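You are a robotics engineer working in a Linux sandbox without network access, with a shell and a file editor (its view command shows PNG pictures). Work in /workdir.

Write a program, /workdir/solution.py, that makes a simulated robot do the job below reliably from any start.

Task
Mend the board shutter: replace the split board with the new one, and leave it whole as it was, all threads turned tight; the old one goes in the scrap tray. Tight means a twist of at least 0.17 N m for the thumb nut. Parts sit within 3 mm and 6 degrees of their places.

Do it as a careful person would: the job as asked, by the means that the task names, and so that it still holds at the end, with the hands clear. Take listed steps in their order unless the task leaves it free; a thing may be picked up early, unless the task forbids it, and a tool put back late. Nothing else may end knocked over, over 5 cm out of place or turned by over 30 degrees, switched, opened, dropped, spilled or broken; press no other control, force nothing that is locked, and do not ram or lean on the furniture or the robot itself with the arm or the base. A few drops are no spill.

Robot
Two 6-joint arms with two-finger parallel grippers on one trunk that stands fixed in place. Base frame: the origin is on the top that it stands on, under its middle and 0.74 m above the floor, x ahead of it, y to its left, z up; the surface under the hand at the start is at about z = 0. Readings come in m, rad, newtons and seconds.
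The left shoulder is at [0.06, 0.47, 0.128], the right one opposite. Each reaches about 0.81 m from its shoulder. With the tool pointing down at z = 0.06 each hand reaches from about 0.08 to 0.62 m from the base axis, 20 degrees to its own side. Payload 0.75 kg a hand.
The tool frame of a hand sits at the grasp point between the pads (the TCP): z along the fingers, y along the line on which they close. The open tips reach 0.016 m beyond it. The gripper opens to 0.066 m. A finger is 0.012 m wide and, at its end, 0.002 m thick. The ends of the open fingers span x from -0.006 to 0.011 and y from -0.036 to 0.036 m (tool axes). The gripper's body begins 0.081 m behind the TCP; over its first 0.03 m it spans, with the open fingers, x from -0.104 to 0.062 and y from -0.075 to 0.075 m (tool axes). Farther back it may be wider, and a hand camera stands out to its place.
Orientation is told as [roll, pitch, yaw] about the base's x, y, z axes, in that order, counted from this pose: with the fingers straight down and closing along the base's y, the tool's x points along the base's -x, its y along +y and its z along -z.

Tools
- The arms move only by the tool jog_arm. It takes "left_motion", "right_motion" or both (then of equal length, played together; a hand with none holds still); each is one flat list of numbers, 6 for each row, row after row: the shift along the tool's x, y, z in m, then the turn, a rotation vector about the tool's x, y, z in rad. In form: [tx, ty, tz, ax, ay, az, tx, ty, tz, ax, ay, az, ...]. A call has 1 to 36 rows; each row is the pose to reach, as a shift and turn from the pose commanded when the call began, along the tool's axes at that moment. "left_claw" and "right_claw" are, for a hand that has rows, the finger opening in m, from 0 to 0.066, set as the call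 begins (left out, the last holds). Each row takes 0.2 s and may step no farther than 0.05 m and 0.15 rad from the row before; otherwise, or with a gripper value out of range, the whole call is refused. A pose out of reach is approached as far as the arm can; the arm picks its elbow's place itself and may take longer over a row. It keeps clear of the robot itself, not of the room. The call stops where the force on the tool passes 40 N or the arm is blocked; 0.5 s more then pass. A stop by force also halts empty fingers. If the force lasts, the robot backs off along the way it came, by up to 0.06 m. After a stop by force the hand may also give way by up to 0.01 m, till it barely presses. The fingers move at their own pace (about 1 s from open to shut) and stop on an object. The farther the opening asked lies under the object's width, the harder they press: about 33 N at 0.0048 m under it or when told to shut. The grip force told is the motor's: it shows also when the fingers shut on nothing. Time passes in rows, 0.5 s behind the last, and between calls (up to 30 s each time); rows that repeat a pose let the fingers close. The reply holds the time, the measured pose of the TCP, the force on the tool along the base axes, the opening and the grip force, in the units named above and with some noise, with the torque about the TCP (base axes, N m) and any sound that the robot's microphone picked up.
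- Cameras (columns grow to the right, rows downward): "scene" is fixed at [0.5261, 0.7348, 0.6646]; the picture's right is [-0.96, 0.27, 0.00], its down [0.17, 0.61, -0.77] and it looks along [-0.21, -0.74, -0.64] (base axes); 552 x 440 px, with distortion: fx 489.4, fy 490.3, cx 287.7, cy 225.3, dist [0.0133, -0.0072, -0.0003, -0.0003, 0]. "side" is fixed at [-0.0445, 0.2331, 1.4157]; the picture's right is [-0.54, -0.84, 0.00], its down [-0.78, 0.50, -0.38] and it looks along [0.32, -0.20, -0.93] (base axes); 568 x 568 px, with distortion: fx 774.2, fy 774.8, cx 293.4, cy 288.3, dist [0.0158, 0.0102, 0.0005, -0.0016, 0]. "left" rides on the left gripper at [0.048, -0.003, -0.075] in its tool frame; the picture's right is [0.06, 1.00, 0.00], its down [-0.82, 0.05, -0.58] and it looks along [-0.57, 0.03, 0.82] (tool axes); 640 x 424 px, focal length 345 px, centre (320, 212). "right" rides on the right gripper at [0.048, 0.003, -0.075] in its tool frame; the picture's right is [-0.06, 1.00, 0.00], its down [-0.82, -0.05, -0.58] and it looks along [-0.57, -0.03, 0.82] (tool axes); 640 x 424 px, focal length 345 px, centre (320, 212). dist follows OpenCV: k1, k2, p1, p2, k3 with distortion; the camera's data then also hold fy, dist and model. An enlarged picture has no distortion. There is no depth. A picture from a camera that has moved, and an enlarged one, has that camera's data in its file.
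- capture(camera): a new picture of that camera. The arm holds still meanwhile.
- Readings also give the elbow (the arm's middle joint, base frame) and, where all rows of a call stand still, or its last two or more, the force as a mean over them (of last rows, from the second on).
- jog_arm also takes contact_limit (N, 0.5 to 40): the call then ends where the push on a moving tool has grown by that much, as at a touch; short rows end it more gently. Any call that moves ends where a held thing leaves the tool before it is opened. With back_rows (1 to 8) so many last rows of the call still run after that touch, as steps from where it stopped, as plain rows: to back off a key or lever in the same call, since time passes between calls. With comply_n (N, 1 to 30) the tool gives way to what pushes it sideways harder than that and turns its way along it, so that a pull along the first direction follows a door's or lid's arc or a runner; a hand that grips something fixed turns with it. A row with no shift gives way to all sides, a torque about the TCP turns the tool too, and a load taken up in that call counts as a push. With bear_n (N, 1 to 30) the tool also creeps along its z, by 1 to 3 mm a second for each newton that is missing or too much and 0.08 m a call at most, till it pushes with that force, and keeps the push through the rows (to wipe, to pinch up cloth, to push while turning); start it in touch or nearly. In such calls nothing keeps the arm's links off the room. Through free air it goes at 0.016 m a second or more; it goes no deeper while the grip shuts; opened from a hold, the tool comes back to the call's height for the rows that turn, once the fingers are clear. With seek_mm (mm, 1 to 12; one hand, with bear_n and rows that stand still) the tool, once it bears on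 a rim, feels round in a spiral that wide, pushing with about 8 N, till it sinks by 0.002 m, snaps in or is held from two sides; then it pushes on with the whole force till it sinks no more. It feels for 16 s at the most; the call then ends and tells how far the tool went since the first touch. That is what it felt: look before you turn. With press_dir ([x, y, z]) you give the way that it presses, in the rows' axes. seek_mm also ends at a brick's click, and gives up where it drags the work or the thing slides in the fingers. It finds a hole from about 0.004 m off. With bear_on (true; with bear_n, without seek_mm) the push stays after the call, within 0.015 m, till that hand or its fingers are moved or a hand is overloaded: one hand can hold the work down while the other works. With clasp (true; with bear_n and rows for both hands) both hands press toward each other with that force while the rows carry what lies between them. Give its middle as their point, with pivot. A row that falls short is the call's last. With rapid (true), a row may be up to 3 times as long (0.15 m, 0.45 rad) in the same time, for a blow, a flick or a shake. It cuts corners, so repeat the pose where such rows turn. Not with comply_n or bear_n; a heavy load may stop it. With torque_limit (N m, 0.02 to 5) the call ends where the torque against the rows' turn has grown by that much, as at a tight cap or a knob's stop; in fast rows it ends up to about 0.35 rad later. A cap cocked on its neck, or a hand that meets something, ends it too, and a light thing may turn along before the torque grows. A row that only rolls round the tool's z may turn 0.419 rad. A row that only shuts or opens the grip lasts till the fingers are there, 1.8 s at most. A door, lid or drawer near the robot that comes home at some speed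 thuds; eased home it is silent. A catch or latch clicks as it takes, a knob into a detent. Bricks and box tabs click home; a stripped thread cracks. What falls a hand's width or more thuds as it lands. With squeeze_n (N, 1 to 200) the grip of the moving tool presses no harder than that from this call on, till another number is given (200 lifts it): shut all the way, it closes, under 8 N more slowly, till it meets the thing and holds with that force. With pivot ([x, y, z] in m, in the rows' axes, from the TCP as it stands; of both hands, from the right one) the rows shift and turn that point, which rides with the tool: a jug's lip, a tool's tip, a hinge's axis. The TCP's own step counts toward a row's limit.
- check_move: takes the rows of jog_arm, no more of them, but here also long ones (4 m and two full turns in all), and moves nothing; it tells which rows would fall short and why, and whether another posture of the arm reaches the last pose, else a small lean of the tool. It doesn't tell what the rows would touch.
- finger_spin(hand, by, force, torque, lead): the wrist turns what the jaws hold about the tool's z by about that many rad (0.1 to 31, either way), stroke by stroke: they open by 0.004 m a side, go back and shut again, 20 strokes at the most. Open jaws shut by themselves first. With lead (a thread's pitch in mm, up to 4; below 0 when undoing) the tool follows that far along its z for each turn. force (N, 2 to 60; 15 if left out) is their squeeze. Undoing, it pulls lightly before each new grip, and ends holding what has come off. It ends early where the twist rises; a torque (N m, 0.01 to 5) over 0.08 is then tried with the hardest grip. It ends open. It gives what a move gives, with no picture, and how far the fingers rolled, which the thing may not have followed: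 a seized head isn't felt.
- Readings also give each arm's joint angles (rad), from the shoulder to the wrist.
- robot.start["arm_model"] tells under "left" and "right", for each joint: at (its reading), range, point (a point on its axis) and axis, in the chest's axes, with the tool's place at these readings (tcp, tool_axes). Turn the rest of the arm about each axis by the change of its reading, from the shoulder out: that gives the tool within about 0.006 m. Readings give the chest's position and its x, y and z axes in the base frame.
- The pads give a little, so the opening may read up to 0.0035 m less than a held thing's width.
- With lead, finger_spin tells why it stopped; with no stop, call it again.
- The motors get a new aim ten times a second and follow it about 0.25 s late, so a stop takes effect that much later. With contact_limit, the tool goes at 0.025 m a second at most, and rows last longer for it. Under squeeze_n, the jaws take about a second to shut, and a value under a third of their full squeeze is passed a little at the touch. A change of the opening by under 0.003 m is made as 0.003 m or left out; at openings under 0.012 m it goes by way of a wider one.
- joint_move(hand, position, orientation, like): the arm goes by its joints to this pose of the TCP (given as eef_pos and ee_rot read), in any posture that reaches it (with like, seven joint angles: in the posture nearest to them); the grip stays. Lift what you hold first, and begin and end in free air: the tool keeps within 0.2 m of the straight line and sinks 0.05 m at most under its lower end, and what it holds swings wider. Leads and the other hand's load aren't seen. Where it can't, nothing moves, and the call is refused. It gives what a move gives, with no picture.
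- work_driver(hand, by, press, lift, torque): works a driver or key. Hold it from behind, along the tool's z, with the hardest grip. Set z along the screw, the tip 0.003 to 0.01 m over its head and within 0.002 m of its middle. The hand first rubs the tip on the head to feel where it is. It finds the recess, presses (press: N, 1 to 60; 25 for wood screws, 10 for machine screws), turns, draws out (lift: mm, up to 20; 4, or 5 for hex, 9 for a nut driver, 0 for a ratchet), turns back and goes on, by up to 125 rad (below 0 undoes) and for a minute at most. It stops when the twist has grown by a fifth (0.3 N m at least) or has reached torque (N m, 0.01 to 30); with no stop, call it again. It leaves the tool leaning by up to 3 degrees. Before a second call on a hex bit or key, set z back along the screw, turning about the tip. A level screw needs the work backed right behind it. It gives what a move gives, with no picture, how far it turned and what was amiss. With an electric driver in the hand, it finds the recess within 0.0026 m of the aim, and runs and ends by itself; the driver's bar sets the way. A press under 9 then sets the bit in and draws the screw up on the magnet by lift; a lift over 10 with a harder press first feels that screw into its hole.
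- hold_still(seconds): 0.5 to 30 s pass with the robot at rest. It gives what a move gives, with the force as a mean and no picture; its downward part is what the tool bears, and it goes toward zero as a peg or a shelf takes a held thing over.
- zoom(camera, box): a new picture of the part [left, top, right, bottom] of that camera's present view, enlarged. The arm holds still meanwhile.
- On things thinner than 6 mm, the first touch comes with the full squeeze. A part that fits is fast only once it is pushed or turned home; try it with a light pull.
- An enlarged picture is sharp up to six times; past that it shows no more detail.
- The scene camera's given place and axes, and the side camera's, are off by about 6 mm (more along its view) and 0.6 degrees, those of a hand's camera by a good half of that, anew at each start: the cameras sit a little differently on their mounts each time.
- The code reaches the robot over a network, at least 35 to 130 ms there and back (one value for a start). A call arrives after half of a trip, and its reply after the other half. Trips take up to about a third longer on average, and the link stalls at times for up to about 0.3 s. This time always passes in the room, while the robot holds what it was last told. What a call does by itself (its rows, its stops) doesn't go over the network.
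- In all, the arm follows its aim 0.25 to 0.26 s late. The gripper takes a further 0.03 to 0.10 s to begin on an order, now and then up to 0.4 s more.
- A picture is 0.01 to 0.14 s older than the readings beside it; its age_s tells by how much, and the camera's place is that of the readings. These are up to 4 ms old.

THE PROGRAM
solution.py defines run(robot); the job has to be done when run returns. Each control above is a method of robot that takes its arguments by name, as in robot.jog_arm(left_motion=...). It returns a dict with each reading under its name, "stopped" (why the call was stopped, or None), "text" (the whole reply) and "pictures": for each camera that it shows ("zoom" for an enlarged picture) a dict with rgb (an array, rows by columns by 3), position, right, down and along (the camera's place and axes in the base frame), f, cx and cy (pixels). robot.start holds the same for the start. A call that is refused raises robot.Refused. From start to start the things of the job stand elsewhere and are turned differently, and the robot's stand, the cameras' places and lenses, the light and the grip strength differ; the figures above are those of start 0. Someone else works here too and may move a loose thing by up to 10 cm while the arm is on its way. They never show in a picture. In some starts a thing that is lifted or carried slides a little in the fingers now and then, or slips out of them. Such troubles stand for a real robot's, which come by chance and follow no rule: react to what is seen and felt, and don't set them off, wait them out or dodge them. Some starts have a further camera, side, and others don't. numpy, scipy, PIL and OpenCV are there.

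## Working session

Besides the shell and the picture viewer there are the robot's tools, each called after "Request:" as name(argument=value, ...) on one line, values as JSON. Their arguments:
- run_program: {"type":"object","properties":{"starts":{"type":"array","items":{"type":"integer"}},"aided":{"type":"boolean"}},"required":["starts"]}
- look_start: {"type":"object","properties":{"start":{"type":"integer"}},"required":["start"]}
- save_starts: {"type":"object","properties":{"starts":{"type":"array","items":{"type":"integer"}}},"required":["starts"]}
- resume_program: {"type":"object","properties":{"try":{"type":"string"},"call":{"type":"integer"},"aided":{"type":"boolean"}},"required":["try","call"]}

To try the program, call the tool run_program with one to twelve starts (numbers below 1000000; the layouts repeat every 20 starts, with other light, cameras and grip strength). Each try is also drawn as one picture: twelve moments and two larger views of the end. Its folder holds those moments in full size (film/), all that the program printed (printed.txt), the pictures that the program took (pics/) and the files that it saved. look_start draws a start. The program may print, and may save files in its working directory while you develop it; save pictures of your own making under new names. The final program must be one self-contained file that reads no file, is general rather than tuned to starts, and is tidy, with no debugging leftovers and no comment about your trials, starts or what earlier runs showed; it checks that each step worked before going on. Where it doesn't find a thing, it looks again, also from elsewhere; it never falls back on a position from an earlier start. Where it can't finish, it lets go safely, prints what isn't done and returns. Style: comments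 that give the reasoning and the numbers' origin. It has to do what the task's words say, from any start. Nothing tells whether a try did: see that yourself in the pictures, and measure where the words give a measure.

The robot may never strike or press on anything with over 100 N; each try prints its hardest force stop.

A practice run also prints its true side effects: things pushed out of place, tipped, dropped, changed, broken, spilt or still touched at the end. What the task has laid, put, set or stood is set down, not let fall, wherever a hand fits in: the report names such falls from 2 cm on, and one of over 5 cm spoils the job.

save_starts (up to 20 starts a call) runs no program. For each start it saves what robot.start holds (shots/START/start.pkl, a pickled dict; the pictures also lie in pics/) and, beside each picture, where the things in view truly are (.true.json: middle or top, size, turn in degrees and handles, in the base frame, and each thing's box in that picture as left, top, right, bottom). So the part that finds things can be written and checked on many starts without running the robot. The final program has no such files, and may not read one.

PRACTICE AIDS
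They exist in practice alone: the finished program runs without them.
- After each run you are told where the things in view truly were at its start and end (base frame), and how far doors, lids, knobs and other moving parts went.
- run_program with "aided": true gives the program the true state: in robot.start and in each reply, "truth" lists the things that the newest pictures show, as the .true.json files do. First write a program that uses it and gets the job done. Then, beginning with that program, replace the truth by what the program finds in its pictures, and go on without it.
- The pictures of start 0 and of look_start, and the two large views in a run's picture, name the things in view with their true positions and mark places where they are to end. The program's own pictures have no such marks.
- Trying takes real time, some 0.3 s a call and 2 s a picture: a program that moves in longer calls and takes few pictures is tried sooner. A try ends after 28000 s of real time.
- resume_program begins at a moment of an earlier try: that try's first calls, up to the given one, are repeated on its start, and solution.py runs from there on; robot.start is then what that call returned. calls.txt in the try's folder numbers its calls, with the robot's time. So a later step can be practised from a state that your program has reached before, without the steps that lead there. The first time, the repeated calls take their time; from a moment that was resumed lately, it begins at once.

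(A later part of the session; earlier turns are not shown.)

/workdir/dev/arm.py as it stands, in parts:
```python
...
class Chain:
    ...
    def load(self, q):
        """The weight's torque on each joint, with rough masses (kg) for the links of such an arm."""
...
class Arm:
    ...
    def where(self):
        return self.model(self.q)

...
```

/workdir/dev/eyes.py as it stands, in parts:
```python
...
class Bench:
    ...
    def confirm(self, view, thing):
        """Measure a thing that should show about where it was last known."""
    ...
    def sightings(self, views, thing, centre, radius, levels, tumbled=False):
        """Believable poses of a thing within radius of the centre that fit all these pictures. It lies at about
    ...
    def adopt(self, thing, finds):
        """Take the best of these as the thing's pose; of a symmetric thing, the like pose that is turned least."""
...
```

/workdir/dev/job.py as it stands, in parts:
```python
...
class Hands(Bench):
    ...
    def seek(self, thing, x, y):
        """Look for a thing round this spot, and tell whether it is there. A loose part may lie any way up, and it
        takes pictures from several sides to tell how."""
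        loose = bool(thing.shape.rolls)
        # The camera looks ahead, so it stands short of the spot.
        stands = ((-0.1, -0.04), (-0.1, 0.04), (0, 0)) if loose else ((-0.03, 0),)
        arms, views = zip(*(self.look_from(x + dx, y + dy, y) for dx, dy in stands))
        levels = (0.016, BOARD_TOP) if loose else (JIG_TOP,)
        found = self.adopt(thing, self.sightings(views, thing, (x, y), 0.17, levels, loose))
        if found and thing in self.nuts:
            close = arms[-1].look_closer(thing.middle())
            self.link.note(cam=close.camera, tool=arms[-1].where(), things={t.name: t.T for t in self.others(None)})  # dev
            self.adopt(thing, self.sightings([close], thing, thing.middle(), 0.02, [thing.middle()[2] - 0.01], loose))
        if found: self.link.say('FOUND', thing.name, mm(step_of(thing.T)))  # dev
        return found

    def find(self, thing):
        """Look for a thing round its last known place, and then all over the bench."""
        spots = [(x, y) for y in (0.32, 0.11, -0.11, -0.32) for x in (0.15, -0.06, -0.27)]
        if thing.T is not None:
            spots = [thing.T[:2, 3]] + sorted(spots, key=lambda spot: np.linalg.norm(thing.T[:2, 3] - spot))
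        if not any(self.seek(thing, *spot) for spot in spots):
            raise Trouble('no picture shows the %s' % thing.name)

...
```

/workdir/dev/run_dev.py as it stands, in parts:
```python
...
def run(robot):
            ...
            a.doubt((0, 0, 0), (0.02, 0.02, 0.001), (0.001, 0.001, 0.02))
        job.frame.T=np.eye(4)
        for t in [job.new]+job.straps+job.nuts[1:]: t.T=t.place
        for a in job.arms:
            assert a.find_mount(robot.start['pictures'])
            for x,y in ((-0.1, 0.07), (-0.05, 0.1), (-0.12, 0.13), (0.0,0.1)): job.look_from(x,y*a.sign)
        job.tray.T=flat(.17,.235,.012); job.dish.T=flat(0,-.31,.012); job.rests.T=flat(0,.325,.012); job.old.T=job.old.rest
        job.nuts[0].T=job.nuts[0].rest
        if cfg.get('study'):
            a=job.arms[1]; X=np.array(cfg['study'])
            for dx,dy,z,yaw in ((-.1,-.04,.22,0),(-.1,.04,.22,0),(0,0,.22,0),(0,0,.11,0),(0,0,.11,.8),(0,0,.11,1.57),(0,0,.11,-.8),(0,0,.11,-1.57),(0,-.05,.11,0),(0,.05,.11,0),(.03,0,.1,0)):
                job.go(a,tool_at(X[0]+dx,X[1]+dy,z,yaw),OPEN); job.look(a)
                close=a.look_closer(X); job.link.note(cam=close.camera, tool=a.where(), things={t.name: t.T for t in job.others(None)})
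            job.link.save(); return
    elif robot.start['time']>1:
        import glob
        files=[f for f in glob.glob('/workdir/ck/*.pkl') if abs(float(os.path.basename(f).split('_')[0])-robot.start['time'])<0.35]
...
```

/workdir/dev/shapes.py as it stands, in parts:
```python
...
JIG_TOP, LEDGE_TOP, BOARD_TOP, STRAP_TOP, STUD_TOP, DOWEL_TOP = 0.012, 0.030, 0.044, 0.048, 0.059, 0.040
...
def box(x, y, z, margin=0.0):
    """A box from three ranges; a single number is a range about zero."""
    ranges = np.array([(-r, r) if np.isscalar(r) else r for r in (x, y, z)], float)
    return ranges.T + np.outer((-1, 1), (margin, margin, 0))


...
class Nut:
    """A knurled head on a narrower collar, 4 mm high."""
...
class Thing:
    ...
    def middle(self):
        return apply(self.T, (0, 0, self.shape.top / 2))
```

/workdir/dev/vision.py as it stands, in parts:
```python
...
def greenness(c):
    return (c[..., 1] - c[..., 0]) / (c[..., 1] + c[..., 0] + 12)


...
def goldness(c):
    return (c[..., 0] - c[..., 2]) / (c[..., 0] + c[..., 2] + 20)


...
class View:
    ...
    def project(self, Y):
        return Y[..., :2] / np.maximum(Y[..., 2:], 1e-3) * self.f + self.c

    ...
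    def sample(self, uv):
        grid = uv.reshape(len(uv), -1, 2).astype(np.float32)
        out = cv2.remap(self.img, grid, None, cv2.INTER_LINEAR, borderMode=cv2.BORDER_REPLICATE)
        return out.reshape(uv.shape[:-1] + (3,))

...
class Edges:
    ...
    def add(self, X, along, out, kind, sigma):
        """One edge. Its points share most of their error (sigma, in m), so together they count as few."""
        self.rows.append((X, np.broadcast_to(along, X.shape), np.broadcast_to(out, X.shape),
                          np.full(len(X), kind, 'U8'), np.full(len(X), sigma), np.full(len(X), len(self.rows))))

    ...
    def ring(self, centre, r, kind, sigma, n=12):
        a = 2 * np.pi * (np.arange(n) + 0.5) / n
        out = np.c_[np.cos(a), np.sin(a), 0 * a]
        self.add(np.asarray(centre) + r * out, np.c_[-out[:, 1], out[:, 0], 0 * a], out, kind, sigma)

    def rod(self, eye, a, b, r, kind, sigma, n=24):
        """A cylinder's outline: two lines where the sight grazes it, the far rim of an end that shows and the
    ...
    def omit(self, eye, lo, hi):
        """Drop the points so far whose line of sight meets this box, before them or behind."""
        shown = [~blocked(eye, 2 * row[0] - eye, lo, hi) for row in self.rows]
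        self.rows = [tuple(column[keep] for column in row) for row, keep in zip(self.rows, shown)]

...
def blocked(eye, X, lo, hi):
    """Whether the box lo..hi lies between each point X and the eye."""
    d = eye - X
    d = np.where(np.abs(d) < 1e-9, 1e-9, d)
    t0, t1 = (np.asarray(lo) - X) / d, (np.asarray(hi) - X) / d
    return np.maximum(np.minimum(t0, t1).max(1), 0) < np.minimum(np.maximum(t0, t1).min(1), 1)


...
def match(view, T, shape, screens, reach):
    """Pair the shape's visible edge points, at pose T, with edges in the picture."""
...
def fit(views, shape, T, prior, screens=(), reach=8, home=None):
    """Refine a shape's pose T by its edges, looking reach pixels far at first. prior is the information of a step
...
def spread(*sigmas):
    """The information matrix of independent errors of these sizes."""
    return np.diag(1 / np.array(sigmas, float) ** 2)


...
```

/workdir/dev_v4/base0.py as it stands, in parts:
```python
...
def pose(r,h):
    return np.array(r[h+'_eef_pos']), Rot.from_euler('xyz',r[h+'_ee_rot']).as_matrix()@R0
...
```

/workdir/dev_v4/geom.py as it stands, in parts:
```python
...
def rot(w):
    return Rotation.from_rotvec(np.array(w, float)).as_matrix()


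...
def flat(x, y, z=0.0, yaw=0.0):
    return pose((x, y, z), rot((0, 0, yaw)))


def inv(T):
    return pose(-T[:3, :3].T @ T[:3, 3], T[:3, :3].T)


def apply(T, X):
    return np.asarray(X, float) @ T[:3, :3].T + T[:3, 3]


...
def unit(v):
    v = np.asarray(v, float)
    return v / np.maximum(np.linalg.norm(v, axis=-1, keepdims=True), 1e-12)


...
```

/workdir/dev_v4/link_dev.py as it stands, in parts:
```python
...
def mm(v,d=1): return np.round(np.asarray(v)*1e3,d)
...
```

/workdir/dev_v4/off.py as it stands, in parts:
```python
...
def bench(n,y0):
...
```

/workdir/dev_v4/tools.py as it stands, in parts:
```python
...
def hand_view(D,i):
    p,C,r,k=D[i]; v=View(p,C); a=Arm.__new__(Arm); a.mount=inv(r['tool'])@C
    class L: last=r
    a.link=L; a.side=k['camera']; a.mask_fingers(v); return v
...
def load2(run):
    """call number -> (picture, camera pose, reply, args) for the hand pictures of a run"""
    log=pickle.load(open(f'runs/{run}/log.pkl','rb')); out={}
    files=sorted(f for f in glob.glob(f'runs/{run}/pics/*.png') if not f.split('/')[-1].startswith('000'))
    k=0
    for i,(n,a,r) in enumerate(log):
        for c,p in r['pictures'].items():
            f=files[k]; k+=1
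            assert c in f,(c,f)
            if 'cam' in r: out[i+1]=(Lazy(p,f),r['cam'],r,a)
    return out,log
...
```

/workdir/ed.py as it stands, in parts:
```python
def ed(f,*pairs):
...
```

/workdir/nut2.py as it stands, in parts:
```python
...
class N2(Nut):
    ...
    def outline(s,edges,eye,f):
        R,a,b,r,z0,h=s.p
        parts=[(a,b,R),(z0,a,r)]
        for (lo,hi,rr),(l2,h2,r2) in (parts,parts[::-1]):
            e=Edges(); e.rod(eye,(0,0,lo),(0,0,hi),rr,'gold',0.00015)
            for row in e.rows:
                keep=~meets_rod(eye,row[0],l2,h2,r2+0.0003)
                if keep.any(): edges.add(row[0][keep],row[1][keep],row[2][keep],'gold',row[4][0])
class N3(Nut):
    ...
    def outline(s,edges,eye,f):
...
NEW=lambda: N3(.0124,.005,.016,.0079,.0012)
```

```bash
cd /workdir; cat ed.py; cat > /tmp/a.py <<'E'
from ed import ed
ed('vision',
'''    def rod(self, eye, a, b, r, kind, sigma, n=24):
        """A cylinder's outline: two lines where the sight grazes it, the far rim of an end that shows and the
        near rim of one that doesn't, which its shadow blurs."""''',
'''    def rod(self, eye, a, b, r, kind, sigma, n=24, bevel=0.0):
        """A cylinder's outline: two lines where the sight grazes it, the far rim of an end that shows and the
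        near rim of one that doesn't, which its shadow blurs. The rim at b may be rounded."""''',
'''        for end, way in ((a, -axis), (b, axis)):''','''        for end, way, rounding in ((a, -axis, 0), (b, axis, bevel)):''',
'''                self.add(end + r * out, np.cross(axis, out), out, kind, sigma if shows else 2.5 * sigma)''',
'''                X, along = end + r * out, np.cross(axis, out)
                normal = unit(np.cross(along, eye - X)) * (1 if shows else -1) * (way @ axis)
                self.add(X + rounding * (normal - out - way), along, out, kind, sigma if shows else 2.5 * sigma)''',
'''    def omit(self, eye, lo, hi):
        """Drop the points so far whose line of sight meets this box, before them or behind."""
        shown = [~blocked(eye, 2 * row[0] - eye, lo, hi) for row in self.rows]''',
'''    def omit(self, meets, eye, *solid):
        """Drop the points so far whose line of sight meets this solid, before them or behind."""
        shown = [~meets(eye, 2 * row[0] - eye, *solid) for row in self.rows]''',
'''class Fit:
''','''def pierces(eye, X, low, high, r):
    """Whether the line from the eye through each point X meets this cylinder about the z axis."""
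    d = X - eye + 1e-12
    between_ends = np.sort(np.outer((low - eye[2], high - eye[2]), 1 / d[:, 2]), 0)
    nearest = np.clip(-(d[:, :2] @ eye[:2]) / (d[:, :2] ** 2).sum(1), *between_ends)
    return np.linalg.norm(eye[:2] + nearest[:, None] * d[:, :2], axis=1) < r


class Fit:
''')
ed('shapes',
'edges.omit(eye, *box(','edges.omit(blocked, eye, *box(',
'''edges.rod(eye, (x, y, STRAP_TOP + 0.004), (x, y, STRAP_TOP + 0.0153), 0.0123, 'gold', 0.0005)''',
'''edges.rod(eye, (x, y, STRAP_TOP + 0.005), (x, y, STRAP_TOP + 0.0155), 0.0124, 'gold', 0.0005)''',
'''    """A knurled head on a narrower collar, 4 mm high."""
''','''    """A knurled head on a narrower collar."""
''',
'''        edges.rod(eye, (0, 0, 0.004), (0, 0, 0.0153), 0.0123, 'gold', 0.00015)
        if not -0.02 < eye[2] < 0.036:  # seen from the side, the hole is a mere slit
            edges.ring((0, 0, self.top * (eye[2] > 0)), 0.00333, 'dark', 0.0001)
        if eye[2] < 0.03:
            edges.ring((0, 0, 0), 0.009, 'rim', 0.0004)
''','''        rods = ((0, 0.005, 0.0079, 0), (0.005, self.top, 0.0124, 0.0012))
        for low, high, r, bevel in rods:
            edges.rod(eye, (0, 0, low), (0, 0, high), r, 'gold', 0.00015, bevel=bevel)
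        for low, high, r, bevel in rods:  # brass doesn't show against brass
            edges.omit(pierces, eye, low, high - bevel, r - 0.0003)
        if abs(unit(eye - (0, 0, self.top / 2))[2]) > 0.4:  # seen from the side, the hole is a mere slit
            edges.ring((0, 0, self.top * (eye[2] > 0)), 0.00333, 'dark', 0.0001)
''')
E
python3 - < /tmp/a.py; cat > /tmp/a.py <<'E'
from nut2 import *
rng=np.random.default_rng(1)
for k in range(8):
    eye=unit(rng.normal(size=3))*0.15
    A=outline(Nut(),eye,345); B=outline(NEW(),eye,345)
    d=np.linalg.norm(A[0][:,None]-B[0][None],axis=2).min(0)
    print(eye.round(2),len(A[0]),len(B[0]),mm(d.max(),2))
D,log=load2('030_start52')
T0=pose((-0.0741,-0.0704,0.0564))@flat(0,0,0,np.pi/2+.08)@pose(R=rot((0,np.pi/2,0)))@pose((0,0,-.008))
pr=spread(.0004,.0004,.0004,.02,.02,.01)
for c in D:
    if c<23: continue
    v=hand_view(D,c); F=fit([v],Nut(),T0,pr,(),8)
    (_,X,uv,n),facts=match(v,F.T,Nut(),(),2.5); ins=v.sample(uv-5*n)[facts[1]]
    q=lambda x: np.percentile(x,[5,25,50,75,95]).round(2)
    print(c,'%.2f'%F.share,F.count,int(F.least),F.stained,q(goldness(ins)),q(greenness(ins)),q(ins.mean(1)).round())
E
python3 - < /tmp/a.py
```

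```text
def ed(f,*pairs):
    p='/workdir/dev/'+f+'.py'; t=open(p).read()
    for a,b in zip(pairs[::2],pairs[1::2]):
        if isinstance(a,tuple):
            assert t.count(a[0])==1,(f,a[0],t.count(a[0])); i=t.index(a[0]); j=t.index(a[1],i) if a[1] else len(t); t=t[:i]+b+t[j:]
        else:
            assert t.count(a)==1,(f,a,t.count(a)); t=t.replace(a,b)
    open(p,'w').write(t)
[0.05 0.13 0.05] 50 60 12.32
[-0.12  0.08  0.04] 50 48 0.0
[-0.09  0.1   0.06] 48 58 12.65
[0.07 0.01 0.13] 52 52 0.0
[-0.12 -0.03 -0.08] 64 60 0.0
[ 0.13  0.01 -0.07] 66 64 0.0
[-0.14 -0.05  0.  ] 46 44 0.0
[-0.02  0.12  0.09] 56 56 0.0
23 0.49 34 10 6 [0.24 0.54 0.62 0.7  0.75] [-0.22 -0.19 -0.17 -0.15 -0.07] [ 57.  77.  93. 120. 191.]
24 0.78 45 18 2 [0.48 0.55 0.59 0.62 0.68] [-0.19 -0.18 -0.16 -0.11 -0.06] [ 61.  84. 100. 113. 155.]
26 0.98 49 22 7 [0.31 0.56 0.65 0.69 0.76] [-0.21 -0.2  -0.18 -0.16 -0.09] [ 59.  64.  88. 110. 158.]
27 1.00 50 22 20 [0.32 0.34 0.57 0.63 0.71] [-0.21 -0.18 -0.09 -0.02 -0.01] [ 64.  77.  82.  92. 109.]
29 0.90 47 16 3 [0.49 0.61 0.67 0.7  0.77] [-0.23 -0.2  -0.19 -0.17 -0.13] [ 52.  62.  73.  85. 140.]
30 1.00 52 20 6 [0.37 0.54 0.59 0.66 0.72] [-0.21 -0.19 -0.17 -0.13 -0.07] [ 66.  80.  95. 103. 190.]
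32 1.00 40 16 1 [0.61 0.63 0.66 0.71 0.75] [-0.23 -0.21 -0.19 -0.18 -0.17] [56. 74. 79. 93. 98.]
33 1.00 40 16 0 [0.53 0.58 0.64 0.72 0.75] [-0.23 -0.21 -0.17 -0.15 -0.1 ] [ 44.  72.  80.  90. 104.]
35 0.82 46 17 2 [0.45 0.56 0.61 0.65 0.71] [-0.21 -0.19 -0.17 -0.15 -0.06] [ 23.  38.  69.  92. 153.]
36 0.84 47 18 32 [0.33 0.36 0.41 0.48 0.7 ] [-0.19 -0.15 -0.04 -0.02 -0.  ] [ 30.  35.  54.  96. 187.]
38 0.96 54 20 5 [0.34 0.5  0.55 0.57 0.7 ] [-0.25 -0.18 -0.09 -0.06 -0.05] [  8.  21.  28.  84. 143.]
39 0.95 53 19 0 [0.5  0.52 0.53 0.56 0.65] [-0.2  -0.14 -0.07 -0.05 -0.04] [ 24.  25.  34.  73. 117.]
41 1.00 50 20 14 [0.39 0.42 0.6  0.7  0.75] [-0.22 -0.21 -0.18 -0.04 -0.03] [48. 62. 64. 77. 86.]
42 0.98 49 20 23 [0.35 0.37 0.48 0.67 0.74] [-0.23 -0.19 -0.11 -0.02 -0.02] [56. 69. 74. 75. 91.]
44 1.00 48 20 11 [0.44 0.45 0.55 0.68 0.73] [-0.22 -0.2  -0.12 -0.04 -0.04] [54. 57. 63. 77. 85.]
45 1.00 48 20 22 [0.39 0.41 0.48 0.65 0.73] [-0.23 -0.19 -0.08 -0.03 -0.02] [44. 57. 65. 70. 88.]
47 0.74 30 12 1 [0.46 0.5  0.57 0.63 0.74] [-0.2  -0.17 -0.13 -0.08 -0.06] [18. 23. 32. 51. 83.]
48 0.98 43 20 19 [0.37 0.44 0.46 0.48 0.66] [-0.2  -0.09 -0.04 -0.03 -0.02] [ 25.  26.  34.  75. 161.]
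50 0.98 41 18 0 [0.52 0.53 0.58 0.72 0.77] [-0.23 -0.22 -0.08 -0.07 -0.06] [30. 32. 36. 60. 75.]
51 1.00 44 19 1 [0.48 0.5  0.52 0.65 0.76] [-0.23 -0.19 -0.07 -0.06 -0.05] [37. 38. 45. 71. 85.]
53 0.98 51 19 5 [0.21 0.59 0.64 0.69 0.75] [-0.22 -0.19 -0.18 -0.17 -0.02] [ 75.  82.  93. 104. 220.]
54 0.98 51 19 3 [0.44 0.55 0.61 0.69 0.74] [-0.22 -0.2  -0.17 -0.13 -0.08] [ 53.  78.  91.  96. 116.]
```

```bash
cd /workdir; cat > /tmp/a.py <<'E'
from nut2 import *
D,log=load2('030_start52')
T0=pose((-0.0741,-0.0704,0.0564))@flat(0,0,0,np.pi/2+.08)@pose(R=rot((0,np.pi/2,0)))@pose((0,0,-.008))
pr=spread(.001,.001,.001,.02,.02,.01); ims=[]
for c,sc in ((23,12),(24,3),(29,10),(35,5),(47,5),(26,12)):
    v=hand_view(D,c); F=fit([v],Nut(),T0,pr,(),8); print(c,'%.2f'%F.share)
    u=v.project(apply(inv(v.camera)@F.T,(0,0,.008)))
    M=np.array([[sc,0,250-sc*u[0]],[0,sc,250-sc*u[1]]],float)
    im=cv2.warpAffine((255*(v.img/255)**.7).astype(np.uint8)[:,:,::-1],M,(500,500),flags=cv2.INTER_CUBIC)
    for p,ok in zip(F.debug[id(v)][0],F.debug[id(v)][2]): cv2.circle(im,tuple(np.int32(M@np.r_[p,1]).tolist()),3,(255,255,0) if ok else (0,0,255),-1)
    ims.append(im)
cv2.imwrite('v/m.png',np.vstack([np.hstack(ims[i:i+3]) for i in range(0,6,3)]))
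E
python3 - < /tmp/a.py
```

```text
23 0.68
24 0.78
29 0.90
35 0.79
47 0.75
26 1.00
```

View /workdir/v/m.png

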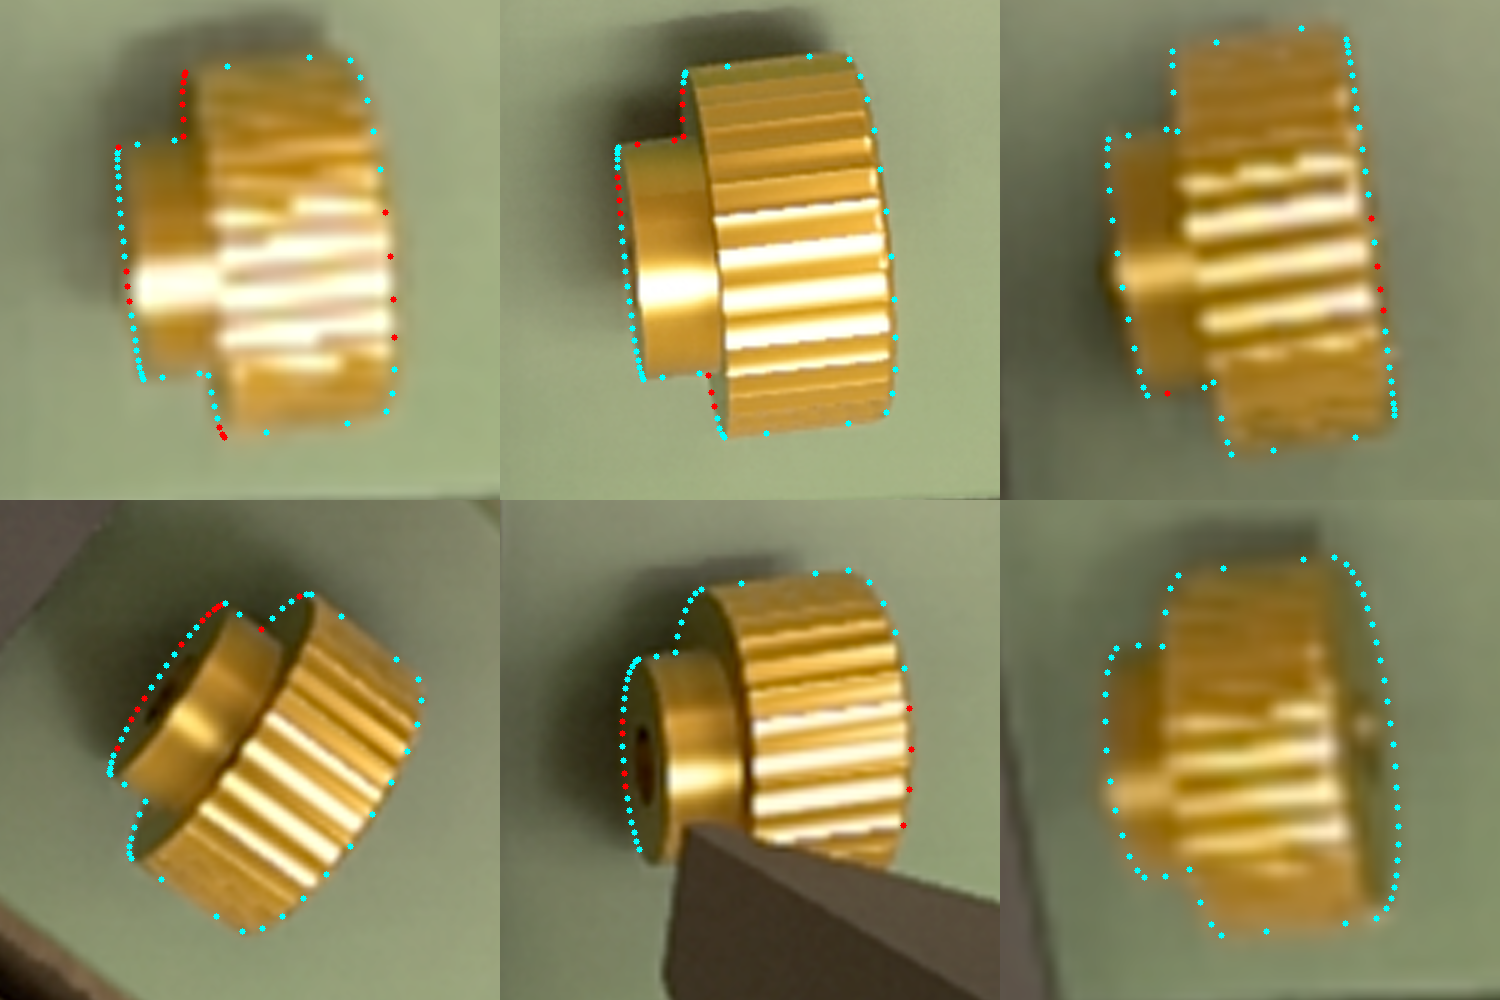

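```bash
cd /workdir; cat > /tmp/a.py <<'E'
from ed import ed
ed('vision',
'''# bare wood and 0.65 on brass; greenness is about 0.05 on the paint, -0.07 on iron and -0.5 on the red tray.
''','''# bare wood and 0.65 on brass; greenness is about 0.05 on the paint, -0.07 on iron, -0.17 on wood and brass, and
# -0.5 on the red tray. Where brass mirrors the paint it is olive, with about 0.4 and -0.03.
''',
"""(goldness(c) > 0.45) & (greenness(c) > -0.35),""","""(goldness(c) > np.where(greenness(c) > -0.07, 0.3, 0.45)) & (greenness(c) > -0.35),""")
E
python3 - < /tmp/a.py; cat > /tmp/a.py <<'E'
from nut2 import *
import dev.eyes; dev.eyes.mm=mm
D,log=load2('030_start52')
job=bench(52,-0.055); job.link.note=lambda **k: None
def setup(c):
    for t in [job.frame,job.old,job.new,job.tray,job.dish,job.rests]+job.straps+job.nuts: t.T=D[c][2]['things'].get(t.name,t.T)
setup(23); nut=job.nuts[0]
t=time.time()
f=job.sightings([hand_view(D,c) for c in (23,26,29)],nut,(-0.071,-0.07),0.17,(0.016,BOARD_TOP),True)
print(time.time()-t,len(f)); job.adopt(nut,f); print(mm(nut.middle()),nut.T[:3,2].round(2))
for c in (24,27,30):
    f=job.sightings([hand_view(D,c)],nut,nut.middle(),0.02,[nut.middle()[2]-0.01],True); print(len(f))
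    job.adopt(nut,f); print(mm(nut.middle()),nut.T[:3,2].round(2))
for c in (32,35,38,41,44,47,50,53):
    print(job.confirm(hand_view(D,c),nut),mm(nut.middle()),nut.T[:3,2].round(2))
E
python3 - < /tmp/a.py | cut -c1-170; grep -l "scan .* nut" runs/*/out.txt
```

```text
  scan near right nut [('0.86', 137, 55, -73.0, -78.0, 56.0, 90), ('0.86', 137, 55, -73.0, -78.0, 56.0, 90), ('0.86', 137, 53, -73.0, -78.0, 56.0, 90)]
6.231710195541382 5
[-73.8 -70.5  55.9] [-0.07  1.   -0.01]
  scan near right nut [('0.82', 45, 18, -72.0, -77.0, 53.0, 88), ('0.82', 45, 18, -72.0, -77.0, 53.0, 88), ('0.82', 45, 18, -71.0, -77.0, 53.0, 88)]
3
[-72.3 -68.9  53.6] [-0.09  1.    0.03]
  scan near right nut [('1.00', 50, 22, -74.0, -78.0, 57.0, 90), ('1.00', 50, 22, -74.0, -78.0, 58.0, 90), ('1.00', 50, 22, -74.0, -78.0, 57.0, 90)]
3
[-74.6 -70.1  57. ] [-0.07  1.    0.  ]
  scan near right nut [('1.00', 40, 15, -74.0, -78.0, 58.0, 90), ('1.00', 40, 15, -74.0, -78.0, 58.0, 90), ('0.60', 24, 11, -79.0, -63.0, 57.0, 87)]
2
[-74.2 -70.4  57.8] [-0.08  1.   -0.  ]
  confirm near right nut 0.97 39 change [ 2.2 -0.3 -0.2  3.6 -4.9  0. ] at [  -73.3   -78.5    55.6 -1262.3  1169.7  1266.9]
True [-73.9 -70.6  55.6] [-0.08  1.    0.  ]
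  confirm near right nut 0.79 44 change [-0.3  0.1  0.4 -2.4 -5.1 -0. ] at [  -73.4   -78.1    55.9 -1260.1  1164.8  1271.2]
True [-74.  -70.1  56. ] [-0.08  1.    0.01]
  confirm near right nut 0.96 54 change [ 0.8 -0.1  0.   3.   0.6 -0. ] at [  -73.2   -78.1    55.1 -1258.3  1166.8  1268.7]
True [-73.8 -70.1  55.2] [-0.08  1.    0.01]
  confirm near right nut 1.00 50 change [-0.5 -0.1 -0.4 -2.5  1.1 -0. ] at [  -73.1   -78.4    55.6 -1261.   1166.3  1269.9]
True [-73.8 -70.4  55.7] [-0.08  1.    0.01]
  confirm near right nut 1.00 48 change [-0.1  0.2 -0.1  5.1  1.7 -0. ] at [  -73.3   -78.5    55.7 -1258.5  1170.   1265.4]
True [-73.9 -70.5  55.8] [-0.07  1.    0.01]
  confirm near right nut 0.78 32 change [-0.5  0.3  0.4  5.6 -4.   0. ] at [  -73.6   -78.2    56.2 -1251.4  1170.   1263.3]
True [-74.1 -70.2  56.3] [-0.07  1.    0.01]
  confirm near right nut 0.98 41 change [ 0.   0.1 -0.1  0.4  0.3 -0. ] at [  -73.7   -78.3    56.2 -1251.3  1170.4  1262.8]
True [-74.3 -70.3  56.2] [-0.07  1.    0.01]
  confirm near right nut 0.98 51 change [ 1.3 -0.2 -0.1 -2.   3.5 -0. ] at [  -73.5   -78.4    54.9 -1255.4  1171.9  1262.6]
True [-74.1 -70.4  54.9] [-0.07  1.    0.01]
runs/014_start2/out.txt
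runs/019_start18/out.txt
runs/019_start23/out.txt
runs/020_start26/out.txt
runs/025_start39/out.txt
runs/026_start23/out.txt
runs/027_start23/out.txt
```

```bash
cd /workdir; cat > /tmp/a.py <<'E'
from nut2 import *
import dev.eyes; dev.eyes.mm=mm
import json
for run in ['025_start39','026_start23','027_start23']:
    D,log=load2(run); print('=====',run)
    job=bench(0,-0.055); job.link.note=lambda **k: None
    calls=sorted(D)
    for c in calls:
        sc=D[c][2].get('scan')
        if not sc or 'nut' not in sc[0] or 'dish' in sc[0]: continue
        if c>1 and 'things' not in D[c][2]: continue
        for t in [job.frame,job.old,job.new,job.tray,job.dish,job.rests]+job.straps+job.nuts: t.T=D[c][2]['things'].get(t.name,t.T)
        nut=[n for n in job.nuts if n.name==sc[0]][0]
        cs=calls[calls.index(c)-sc[1]+1:calls.index(c)+1]
        if 'scan' in log[c-2][2] and log[c-2][2]['scan'] is sc: continue
        print(cs,mm(sc[2],0),end='')
        f=job.sightings([hand_view(D,k) for k in cs],nut,*sc[2:])
        if f: print('    ---> FOUND',[(round(x.share,2),x.count,int(x.stained)) for x in f])
E
time python3 - < /tmp/a.py | cut -c1-200
```

```text
===== 025_start39
[480, 482, 484] [ 70. -56.]  scan far right nut [('0.90', 140, 67, 69.0, -58.0, 44.0, 1), ('0.89', 139, 65, 69.0, -58.0, 44.0, 1), ('0.89', 139, 65, 69.0, -58.0, 44.0, 1)]
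    ---> FOUND [(np.float64(0.88), 138, 10), (np.float64(0.89), 139, 10), (np.float64(0.88), 138, 10), (np.float64(0.89), 139, 10), (np.float64(0.9), 140, 10)]
[485] [ 69. -58.  52.]  scan far right nut [('0.98', 45, 18, 71.0, -59.0, 39.0, 5), ('0.58', 38, 16, 76.0, -64.0, 58.0, 131), ('0.68', 25, 7, 80.0, -62.0, 48.0, 83)]
    ---> FOUND [(np.float64(0.98), 45, 4), (np.float64(0.68), 25, 1)]Traceback (most recent call last):
  File "<stdin>", line 5, in <module>
  File "/workdir/dev/tools.py", line 50, in load2
    assert c in f,(c,f)
           ^^^^^^
AssertionError: ('zoom', 'runs/026_start23/pics/776_right.png')

real	0m8.640s
user	0m8.701s
sys	0m0.116s
```

```bash
cd /workdir; ls runs/026_start23/pics | head -8 | tr '\n' ' '; ls runs/026_start23/pics/*.png | wc -l; python3 - <<'E'
import pickle
for r in ('026_start23','027_start23'):
    log=pickle.load(open(f'/workdir/runs/{r}/log.pkl','rb')); print(len(log),sum(len(x[2]['pictures']) for x in log),[(i+1,list(x[2]['pictures'])) for i,x in enumerate(log) if x[2]['pictures']][:14])
E
ls runs/027_start23/pics/*.png | wc -l;  ls runs/026_start23/pics/*.png | head -14 | xargs -n1 basename | tr '\n' ' '
```

```text
767_right.json 767_right.png 769_right.json 769_right.png 772_right.json 772_right.png 774_right.json 774_right.png 33
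67 32 [(2, ['right']), (4, ['right']), (6, ['right']), (8, ['right']), (9, ['zoom']), (11, ['right']), (13, ['right']), (15, ['right']), (17, ['right']), (19, ['right']), (21, ['right']), (23, ['right']), (25, ['right']), (27, ['right'])]
41 20 [(2, ['right']), (4, ['right']), (6, ['right']), (8, ['right']), (10, ['right']), (12, ['right']), (14, ['right']), (17, ['left']), (19, ['left']), (21, ['left']), (24, ['right']), (26, ['right']), (28, ['right']), (29, ['zoom'])]
21
767_right.png 769_right.png 772_right.png 774_right.png 776_right.png 777_zoom.png 779_right.png 781_right.png 783_right.png 785_right.png 787_right.png 789_right.png 791_right.png 793_right.png 
```

```bash
cd /workdir; python3 - <<'E'
s=open('dev/tools.py').read()
s=s.replace("""    files=sorted(f for f in glob.glob(f'runs/{run}/pics/*.png') if not f.split('/')[-1].startswith('000'))
""","""    files=sorted((f for f in glob.glob(f'runs/{run}/pics/*.png') if not f.split('/')[-1].startswith('000')),key=lambda f:int(f.split('/')[-1].split('_')[0]))
    files=files[len(files)-sum(len(x[2]['pictures']) for x in log):]
""")
open('dev/tools.py','w').write(s)
E
sed -i "s/\['025_start39','026_start23','027_start23'\]/['026_start23','027_start23']/; s/round(x.share,2)/round(float(x.share),2)/" /tmp/a.py; time python3 - < /tmp/a.py | cut -c1-190
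```

```text
===== 026_start23
[4, 6, 8] [-71. -60.]  scan near right nut [('0.86', 49, 18, 67.0, -105.0, 48.0, 22), ('0.86', 36, 17, 83.0, -105.0, 56.0, 92), ('0.90', 28, 5, 80.0, -107.0, 47.0, 37)]
[9] [  71. -105.   57.]  scan near right nut [('1.00', 12, 5, 82.0, -108.0, 57.0, 87), ('0.55', 35, 16, 54.0, -105.0, 68.0, 90), ('0.58', 26, 8, 61.0, -100.0, 72.0, 139)]
[13, 15, 17] [  65. -102.]  scan near right nut [('0.48', 31, 14, 162.0, 54.0, 51.0, 133), ('0.99', 6, 2, 82.0, -103.0, 56.0, 83), ('0.65', 13, 4, 123.0, 53.0, 26.0, 90)]
[19, 21, 23] [ 150. -110.]  scan near right nut [('0.60', 32, 14, 107.0, 20.0, 62.0, 85), ('0.50', 35, 13, 206.0, 41.0, 27.0, 84), ('0.44', 39, 15, 108.0, 60.0, 55.0, 84)]
[25, 27, 29] [ -60. -110.]  scan near right nut [('0.76', 52, 25, 79.0, -105.0, 50.0, 37), ('0.90', 28, 8, 74.0, -101.0, 50.0, 38), ('0.88', 22, 6, 65.0, -111.0, 58.0, 97)]
[32, 34, 36] [150. 110.]  scan near right nut [('0.53', 50, 21, 64.0, 106.0, 53.0, 37), ('0.39', 40, 19, 113.0, 52.0, 44.0, 94), ('0.46', 26, 12, 120.0, 178.0, 23.0, 86)]
[39, 41, 43] [ 150. -320.]  scan near right nut [('0.49', 24, 11, 144.0, -157.0, 55.0, 53), ('0.49', 24, 11, 144.0, -158.0, 55.0, 53), ('0.33', 32, 15, 69.0, -181.0, 67.0, 126)]
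[46, 48, 50] [-60. 110.]  scan near right nut [('0.62', 79, 39, 58.0, 104.0, 62.0, 87), ('0.56', 71, 31, 71.0, 104.0, 59.0, 40), ('0.56', 62, 22, 61.0, 112.0, 63.0, 87)]
[53, 55, 57] [ -60. -320.]  scan near right nut [('0.22', 33, 15, 12.0, -174.0, 49.0, 134), ('0.22', 24, 8, -11.0, -173.0, 41.0, 132), ('0.20', 18, 7, 55.0, -170.0, 34.0, 83)]
[59, 61, 63] [-270. -110.]  scan near right nut [('0.61', 75, 32, -327.0, -13.0, 15.0, 99), ('0.60', 79, 32, -328.0, -14.0, 17.0, 98), ('0.60', 71, 29, -322.0, -24.0, 19.0, 96)]
[64] [-318.  -15.    9.]  scan near right nut []
===== 027_start23
[4, 6, 8] [-71. -60.]  scan near right nut [('0.88', 28, 6, 79.0, -110.0, 48.0, 40), ('0.82', 27, 10, 77.0, -111.0, 49.0, 41), ('0.85', 23, 6, 77.0, -110.0, 49.0, 40)]
[10, 12, 14] [ -60. -110.]  scan near right nut [('0.85', 22, 6, 65.0, -111.0, 58.0, 96), ('0.70', 26, 11, 83.0, -107.0, 47.0, 38), ('0.99', 13, 1, 76.0, -109.0, 47.0, 32)]
[17, 19, 21] [-60. 110.]  scan near right nut [('0.54', 81, 35, 57.0, 104.0, 73.0, 127), ('0.53', 70, 34, 70.0, 99.0, 59.0, 44), ('0.54', 66, 28, 74.0, 106.0, 57.0, 42)]
[24, 26, 28] [-270. -110.]  scan near right nut [('0.92', 92, 38, -322.0, -17.0, 3.0, 50), ('0.75', 92, 36, -324.0, -20.0, 11.0, 85), ('0.75', 91, 36, -324.0, -20.0, 11.0, 85)]
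    ---> FOUND [(0.92, 92, 4), (0.75, 91, 0), (0.75, 92, 0), (0.69, 77, 1), (0.69, 84, 0)]
[29] [-319.  -14.   10.]  scan near right nut []
[33, 35, 37] [-323.  -18.]  scan near right nut [('0.95', 142, 58, -322.0, -18.0, 3.0, 51), ('0.95', 142, 59, -322.0, -18.0, 3.0, 51), ('0.87', 146, 55, -325.0, -18.0, 8.0, 84)]
    ---> FOUND [(0.95, 142, 4), (0.95, 142, 4), (0.87, 146, 0), (0.76, 136, 0), (0.76, 136, 0)]
[38] [-318.  -14.    8.]  scan near right nut [('0.96', 54, 22, -326.0, -20.0, 10.0, 89), ('0.50', 35, 11, -322.0, -18.0, 3.0, 40), ('0.48', 25, 10, -311.0, -15.0, 2.0, 39)]
    ---> FOUND [(0.96, 54, 5)]
real	1m51.322s
user	1m50.957s
sys	0m0.364s
```

```bash
cd /workdir; cat > /tmp/a.py <<'E'
from ed import ed
ed('job',
'''        if found and thing in self.nuts:
''','''        if found and thing in self.nuts:  # so small a thing has to show in an enlarged picture, too
''',
'''            self.adopt(thing, self.sightings([close], thing, thing.middle(), 0.02, [thing.middle()[2] - 0.01], loose))
''','''            middle = thing.middle()
            found = self.adopt(thing, self.sightings((*views, close), thing, middle, 0.02, [middle[2] - 0.01], loose))
''')
s=open('dev/run_dev.py').read()
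s=s.replace("""        if cfg.get('study'):""","""        if not cfg.get('study'): job.find(job.nuts[0])
        if cfg.get('study'):""")
open('dev/run_dev.py','w').write(s)
E
python3 - < /tmp/a.py; echo '{"until":99,"fresh":52,"step":14,"y0":-0.055}' > dev/cfg.json; ./mk dev
```

```text
1759 lines dev
```

Request:
resume_program(try="028_start52", call=485)

```text
start 52: the program ran to its end; ended at 1263 s after 106 calls; force stops 0; side effects: none; picture: runs/031_start52/film.png
truly, at the start (base frame, m): new board middle [0.471, -0.275, 0.031], turned -90.0 degrees; strap hinge middle [0.289, 0.05, 0.053], turned -90.0 degrees; strap hinge middle [0.289, -0.16, 0.053], turned -90.0 degrees; thumb nut middle [0.229, 0.05, 0.056], turned -90.0 degrees; thumb nut middle [0.371, 0.05, 0.056], turned -90.0 degrees; thumb nut middle [0.229, -0.16, 0.056], turned -90.0 degrees; thumb nut middle [0.371, -0.16, 0.056], turned -90.0 degrees; split board middle [0.3, -0.055, 0.037], turned -90.0 degrees; scrap top [0.47, 0.18, 0.016], turned -90.0 degrees; board shutter middle [0.3, -0.055, 0.036], turned -90.0 degrees; repair jig board middle [0.346, -0.055, 0.012], turned -90.0 degrees; nut dish middle [0.3, -0.365, 0.019], turned -90.0 degrees; scrap tray middle [0.47, 0.18, 0.027], turned -90.0 degrees; leaflet middle [0.626, -0.055, 0.133], turned -90.0 degrees
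truly, at the end (base frame, m): new board middle [0.299, -0.055, 0.037], turned -90.0 degrees; strap hinge middle [0.288, 0.051, 0.053], turned -90.0 degrees; strap hinge middle [0.289, -0.159, 0.053], turned -90.0 degrees; thumb nut middle [0.229, 0.051, 0.056], turned -126.0 degrees; thumb nut middle [0.371, 0.05, 0.056], turned -126.0 degrees; thumb nut middle [0.228, -0.159, 0.056], turned -34.0 degrees; thumb nut middle [0.37, -0.16, 0.056], turned -127.0 degrees; split board middle [0.473, 0.182, 0.023], turned -90.0 degrees; scrap top [0.47, 0.18, 0.016], turned -90.0 degrees; nut dish middle [0.3, -0.365, 0.019], turned -90.0 degrees; scrap tray middle [0.47, 0.18, 0.027], turned -90.0 degrees; board shutter middle [0.3, -0.055, 0.036], turned -90.0 degrees; repair jig board middle [0.346, -0.055, 0.012], turned -90.0 degrees
done at 1262.8
```

```bash
cd /workdir; grep -v "fix \|stroke" runs/031_start52/out.txt | cut -c1-190
```

```text
4 t1050 mount left 0.94 85 [ 3.2  0.4 -2.  -1.4 -2.7  4.5]
12 t1065 mount right 0.97 87 [-2.5 -1.6  0.8  1.5  2.1 -2.7]
27 t1090   scan near right nut [('0.86', 138, 58, -73.0, -78.0, 56.0, 90), ('0.86', 138, 58, -73.0, -78.0, 56.0, 90), ('0.86', 138, 57, -73.0, -78.0, 56.0, 90)]
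28 t1090   scan near right nut [('0.89', 189, 78, -73.0, -78.0, 56.0, 90), ('0.89', 189, 78, -73.0, -78.0, 56.0, 90), ('0.89', 188, 77, -73.0, -78.0, 56.0, 90)]
28 t1090 FOUND near right nut [  -73.1   -78.2    55.8 -1275.4  1167.5  1272.9]
28 t1090 ===== 14 fit and tighten the near right nut cpu 15
28 t1090   chose right cost 7.38 grip 56 [ 8.2  0.  14.8] lean 30 60 room 3.0
30 t1106   confirm near right nut 1.00 52 change [-0.4 -0.1  0.5  1.2  0.4 -0. ] at [  -73.1   -77.8    56.3 -1274.8  1168.4  1271.9]
35 t1113 at near right nut [-0.6 -0.3 -0.2 -0.9 -0.   1.8] [ 0.   1.1 -0.4]
37 t1116 lifted near right nut by 19.2 [-75.2 -64.8  83. ] 0.0222 33.0 [-0.3 -0.9 -1.7]
38 t1116   hold near right nut 0.72 23 change [-0.5 -0.1  0.   0.1  0.1  0.4] slide [ 0.5 -0.1  0.2  0.1  0.1  0.4] gap 0.0222
38 t1116   hold near right nut 0.72 23 change [-0.6 -0.1  0.1  1.9  5.3  0.4] slide [ 0.4 -0.1  0.3  1.9  5.3  0.4] gap 0.0222
39 t1116   hold near right nut 0.69 25 change [-0.1 -0.1  0.   0.4 -0.1  0.8] slide [ 0.3 -0.1  0.3  2.3  5.2  1.2] gap 0.0222
39 t1116   hold near right nut 0.69 25 change [-0.  -0.  -0.1  3.2 -6.3  0.4] slide [ 0.4 -0.1  0.2  5.1 -1.   0.8] gap 0.0222
39 t1116 ODD hold
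40 t1121 carried near right nut 12 of 18 [-69.3 -60.   85.9] 0.0222 [ 0.   1.7 -1.9]
41 t1121   hold near right nut 1.00 32 change [-0.1 -0.   0.2  0.  -0.4  0.1] slide [ 0.2 -0.1  0.5  5.1 -1.4  0.9] gap 0.0222
42 t1124 carried near right nut 7 of 7 [-66.  -61.7  85.5] 0.0222 [-1.4 -1.5 -0.5]
43 t1124   hold near right nut 1.00 32 change [ 0.   0.   0.  -0.2  0.7 -0.5] slide [ 0.2 -0.1  0.5  4.9 -0.8  0.4] gap 0.0222
45 t1127 hover [ 0.6 -1.5 -0.6] [-4.4  3.3 -2.9]
46 t1129 down [-64.8 -60.9  64. ] short 5.9 [ 0.2 -2.8  4.7]
49 t1132   confirm near right nut 0.62 32 change [ 1.1 -0.  -2.8  0.   0.2  0. ] at [-65.5 -61.   44.1   0.    0.2   1.3]
49 t1132 NOT CONFIRMED near right nut
55 t1141   scan near right nut [('0.82', 128, 63, -65.0, -61.0, 44.0, 3), ('0.82', 128, 61, -65.0, -61.0, 44.0, 1), ('0.82', 128, 61, -65.0, -61.0, 44.0, 2)]
56 t1141   scan near right nut [('0.86', 179, 86, -65.0, -60.0, 44.0, 2), ('0.86', 179, 86, -65.0, -60.0, 44.0, 2), ('0.86', 178, 85, -65.0, -60.0, 44.0, 2)]
56 t1141 FOUND near right nut [-65.  -60.3  44.4   0.    0.    0. ]
56 t1141   chose right cost 0.13 grip 0 [ 0.   0.  19.5] lean 0 0 room 4.9
58 t1158   confirm near right nut 0.98 51 change [-0.4 -0.8  0.2 -1.2  1.2 -0. ] at [-65.4 -61.1  44.7  -1.2   1.2  -0. ]
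61 t1162 at near right nut [ 0.5 -0.2  0.8  1.1  0.3 -1. ] [-1.6 -1.  -0.3]
63 t1166 lifted near right nut by 16.8 [-64.8 -62.8  78.1] 0.0222 33.1 [ 0.1  0.1 -0.9]
64 t1166   hold near right nut 1.00 32 change [-0.2 -0.1 -0.1 -0.2 -0.7  0.1] slide [-0.3 -0.1 -0.8 -0.2 -0.7  0.1] gap 0.0222
65 t1170 carried near right nut 5 of 5 [ -72.4 -103.7   91.4] 0.0222 [ 1.5  1.5 -0.5]
66 t1170   hold near right nut 1.00 32 change [-0.   0.   0.  -0.   0.3 -0. ] slide [-0.3 -0.1 -0.8 -0.2 -0.5  0.1] gap 0.0222
67 t1170   hold near right nut 0.97 36 change [-0.  -0.   0.2 -0.5 -0.1  0. ] slide [-0.4 -0.1 -0.6 -0.7 -0.6  0.1] gap 0.0222
74 t1178 hover [0.2 0.5 1.3] [ 7.1 -1.4  1.7]
75 t1180 PRESSED near right nut 0 [ 0.2 -0.2 -3.9 -3.2  6.1 -1.3] [ 0.9  1.3 -2.7]
96 t1248    ! jog_arm stopped in row 13 (right hand): the torque grew by the amount asked; the commanded pose is now the measured one
99 t1252 tight near right nut 
 [[412 459 506]
 [ 25  28  31]
 [290 310 310]
 [222 222 222]
 [  9   9   9]]
104 t1257   confirm near right nut 0.94 49 change [ 0.2  0.1  0.1  1.5 -1.8 -0. ] at [ -70.8 -104.9   48.1    1.5   -1.8   -0. ]
```

View /workdir/runs/031_start52/film.png

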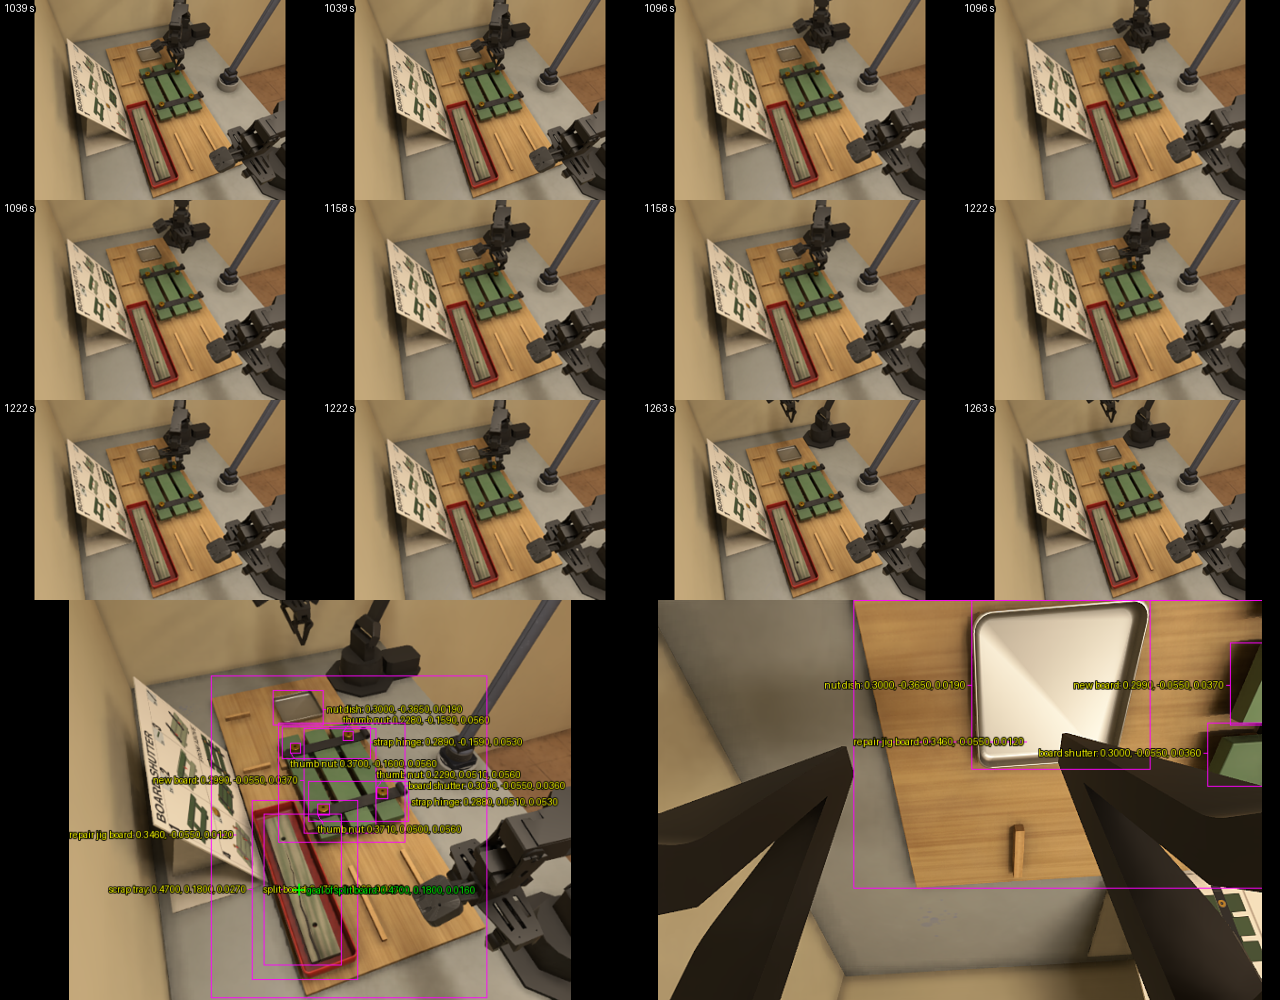

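```bash
cd /workdir; ls runs/031_start52/ | grep -i "ov_0[345]" | tr '\n' ' '; ls runs/031_start52/pics | grep jpg | head -50 | tr '\n' ' '; cat mont.py
```

```text
ov_030_confirm_near_right_nut.jpg ov_030_look.jpg ov_038_look.jpg ov_039_close.jpg ov_041_look.jpg ov_043_look.jpg ov_049_confirm_near_right_nut.jpg ov_049_look.jpg ov_051_look.jpg ov_053_look.jpg ov_055_look.jpg ov_055_scan0_near_right_nut.jpg ov_055_scan1_near_right_nut.jpg ov_055_scan2_near_right_nut.jpg ov_056_scan0_near_right_nut.jpg ov_056_scan1_near_right_nut.jpg ov_056_scan2_near_right_nut.jpg ov_056_scan3_near_right_nut.jpg ov_058_confirm_near_right_nut.jpg ov_058_look.jpg import sys, cv2, numpy as np
def mont(files,out,n=2,scale=1):
    ims=[cv2.imread(f) if isinstance(f,str) else f for f in files]
    H=max(i.shape[0] for i in ims); W=max(i.shape[1] for i in ims)
    P=[]
    for f,i in zip(files,ims):
        p=np.zeros((H,W,3),np.uint8); p[:i.shape[0],:i.shape[1]]=i
        if isinstance(f,str): cv2.putText(p,f.split('/')[-1][:-4],(4,H-8),0,0.6,(255,255,255),2)
        P.append(p)
    while len(P)%n: P.append(np.zeros((H,W,3),np.uint8))
    m=np.vstack([np.hstack(P[i:i+n]) for i in range(0,len(P),n)])
    if scale!=1: m=cv2.resize(m,None,fx=scale,fy=scale,interpolation=cv2.INTER_AREA if scale<1 else cv2.INTER_CUBIC)
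    cv2.imwrite(out,m)
if __name__=='__main__':
    mont(sys.argv[3:],'v/m.png',int(sys.argv[1]),float(sys.argv[2]))
```

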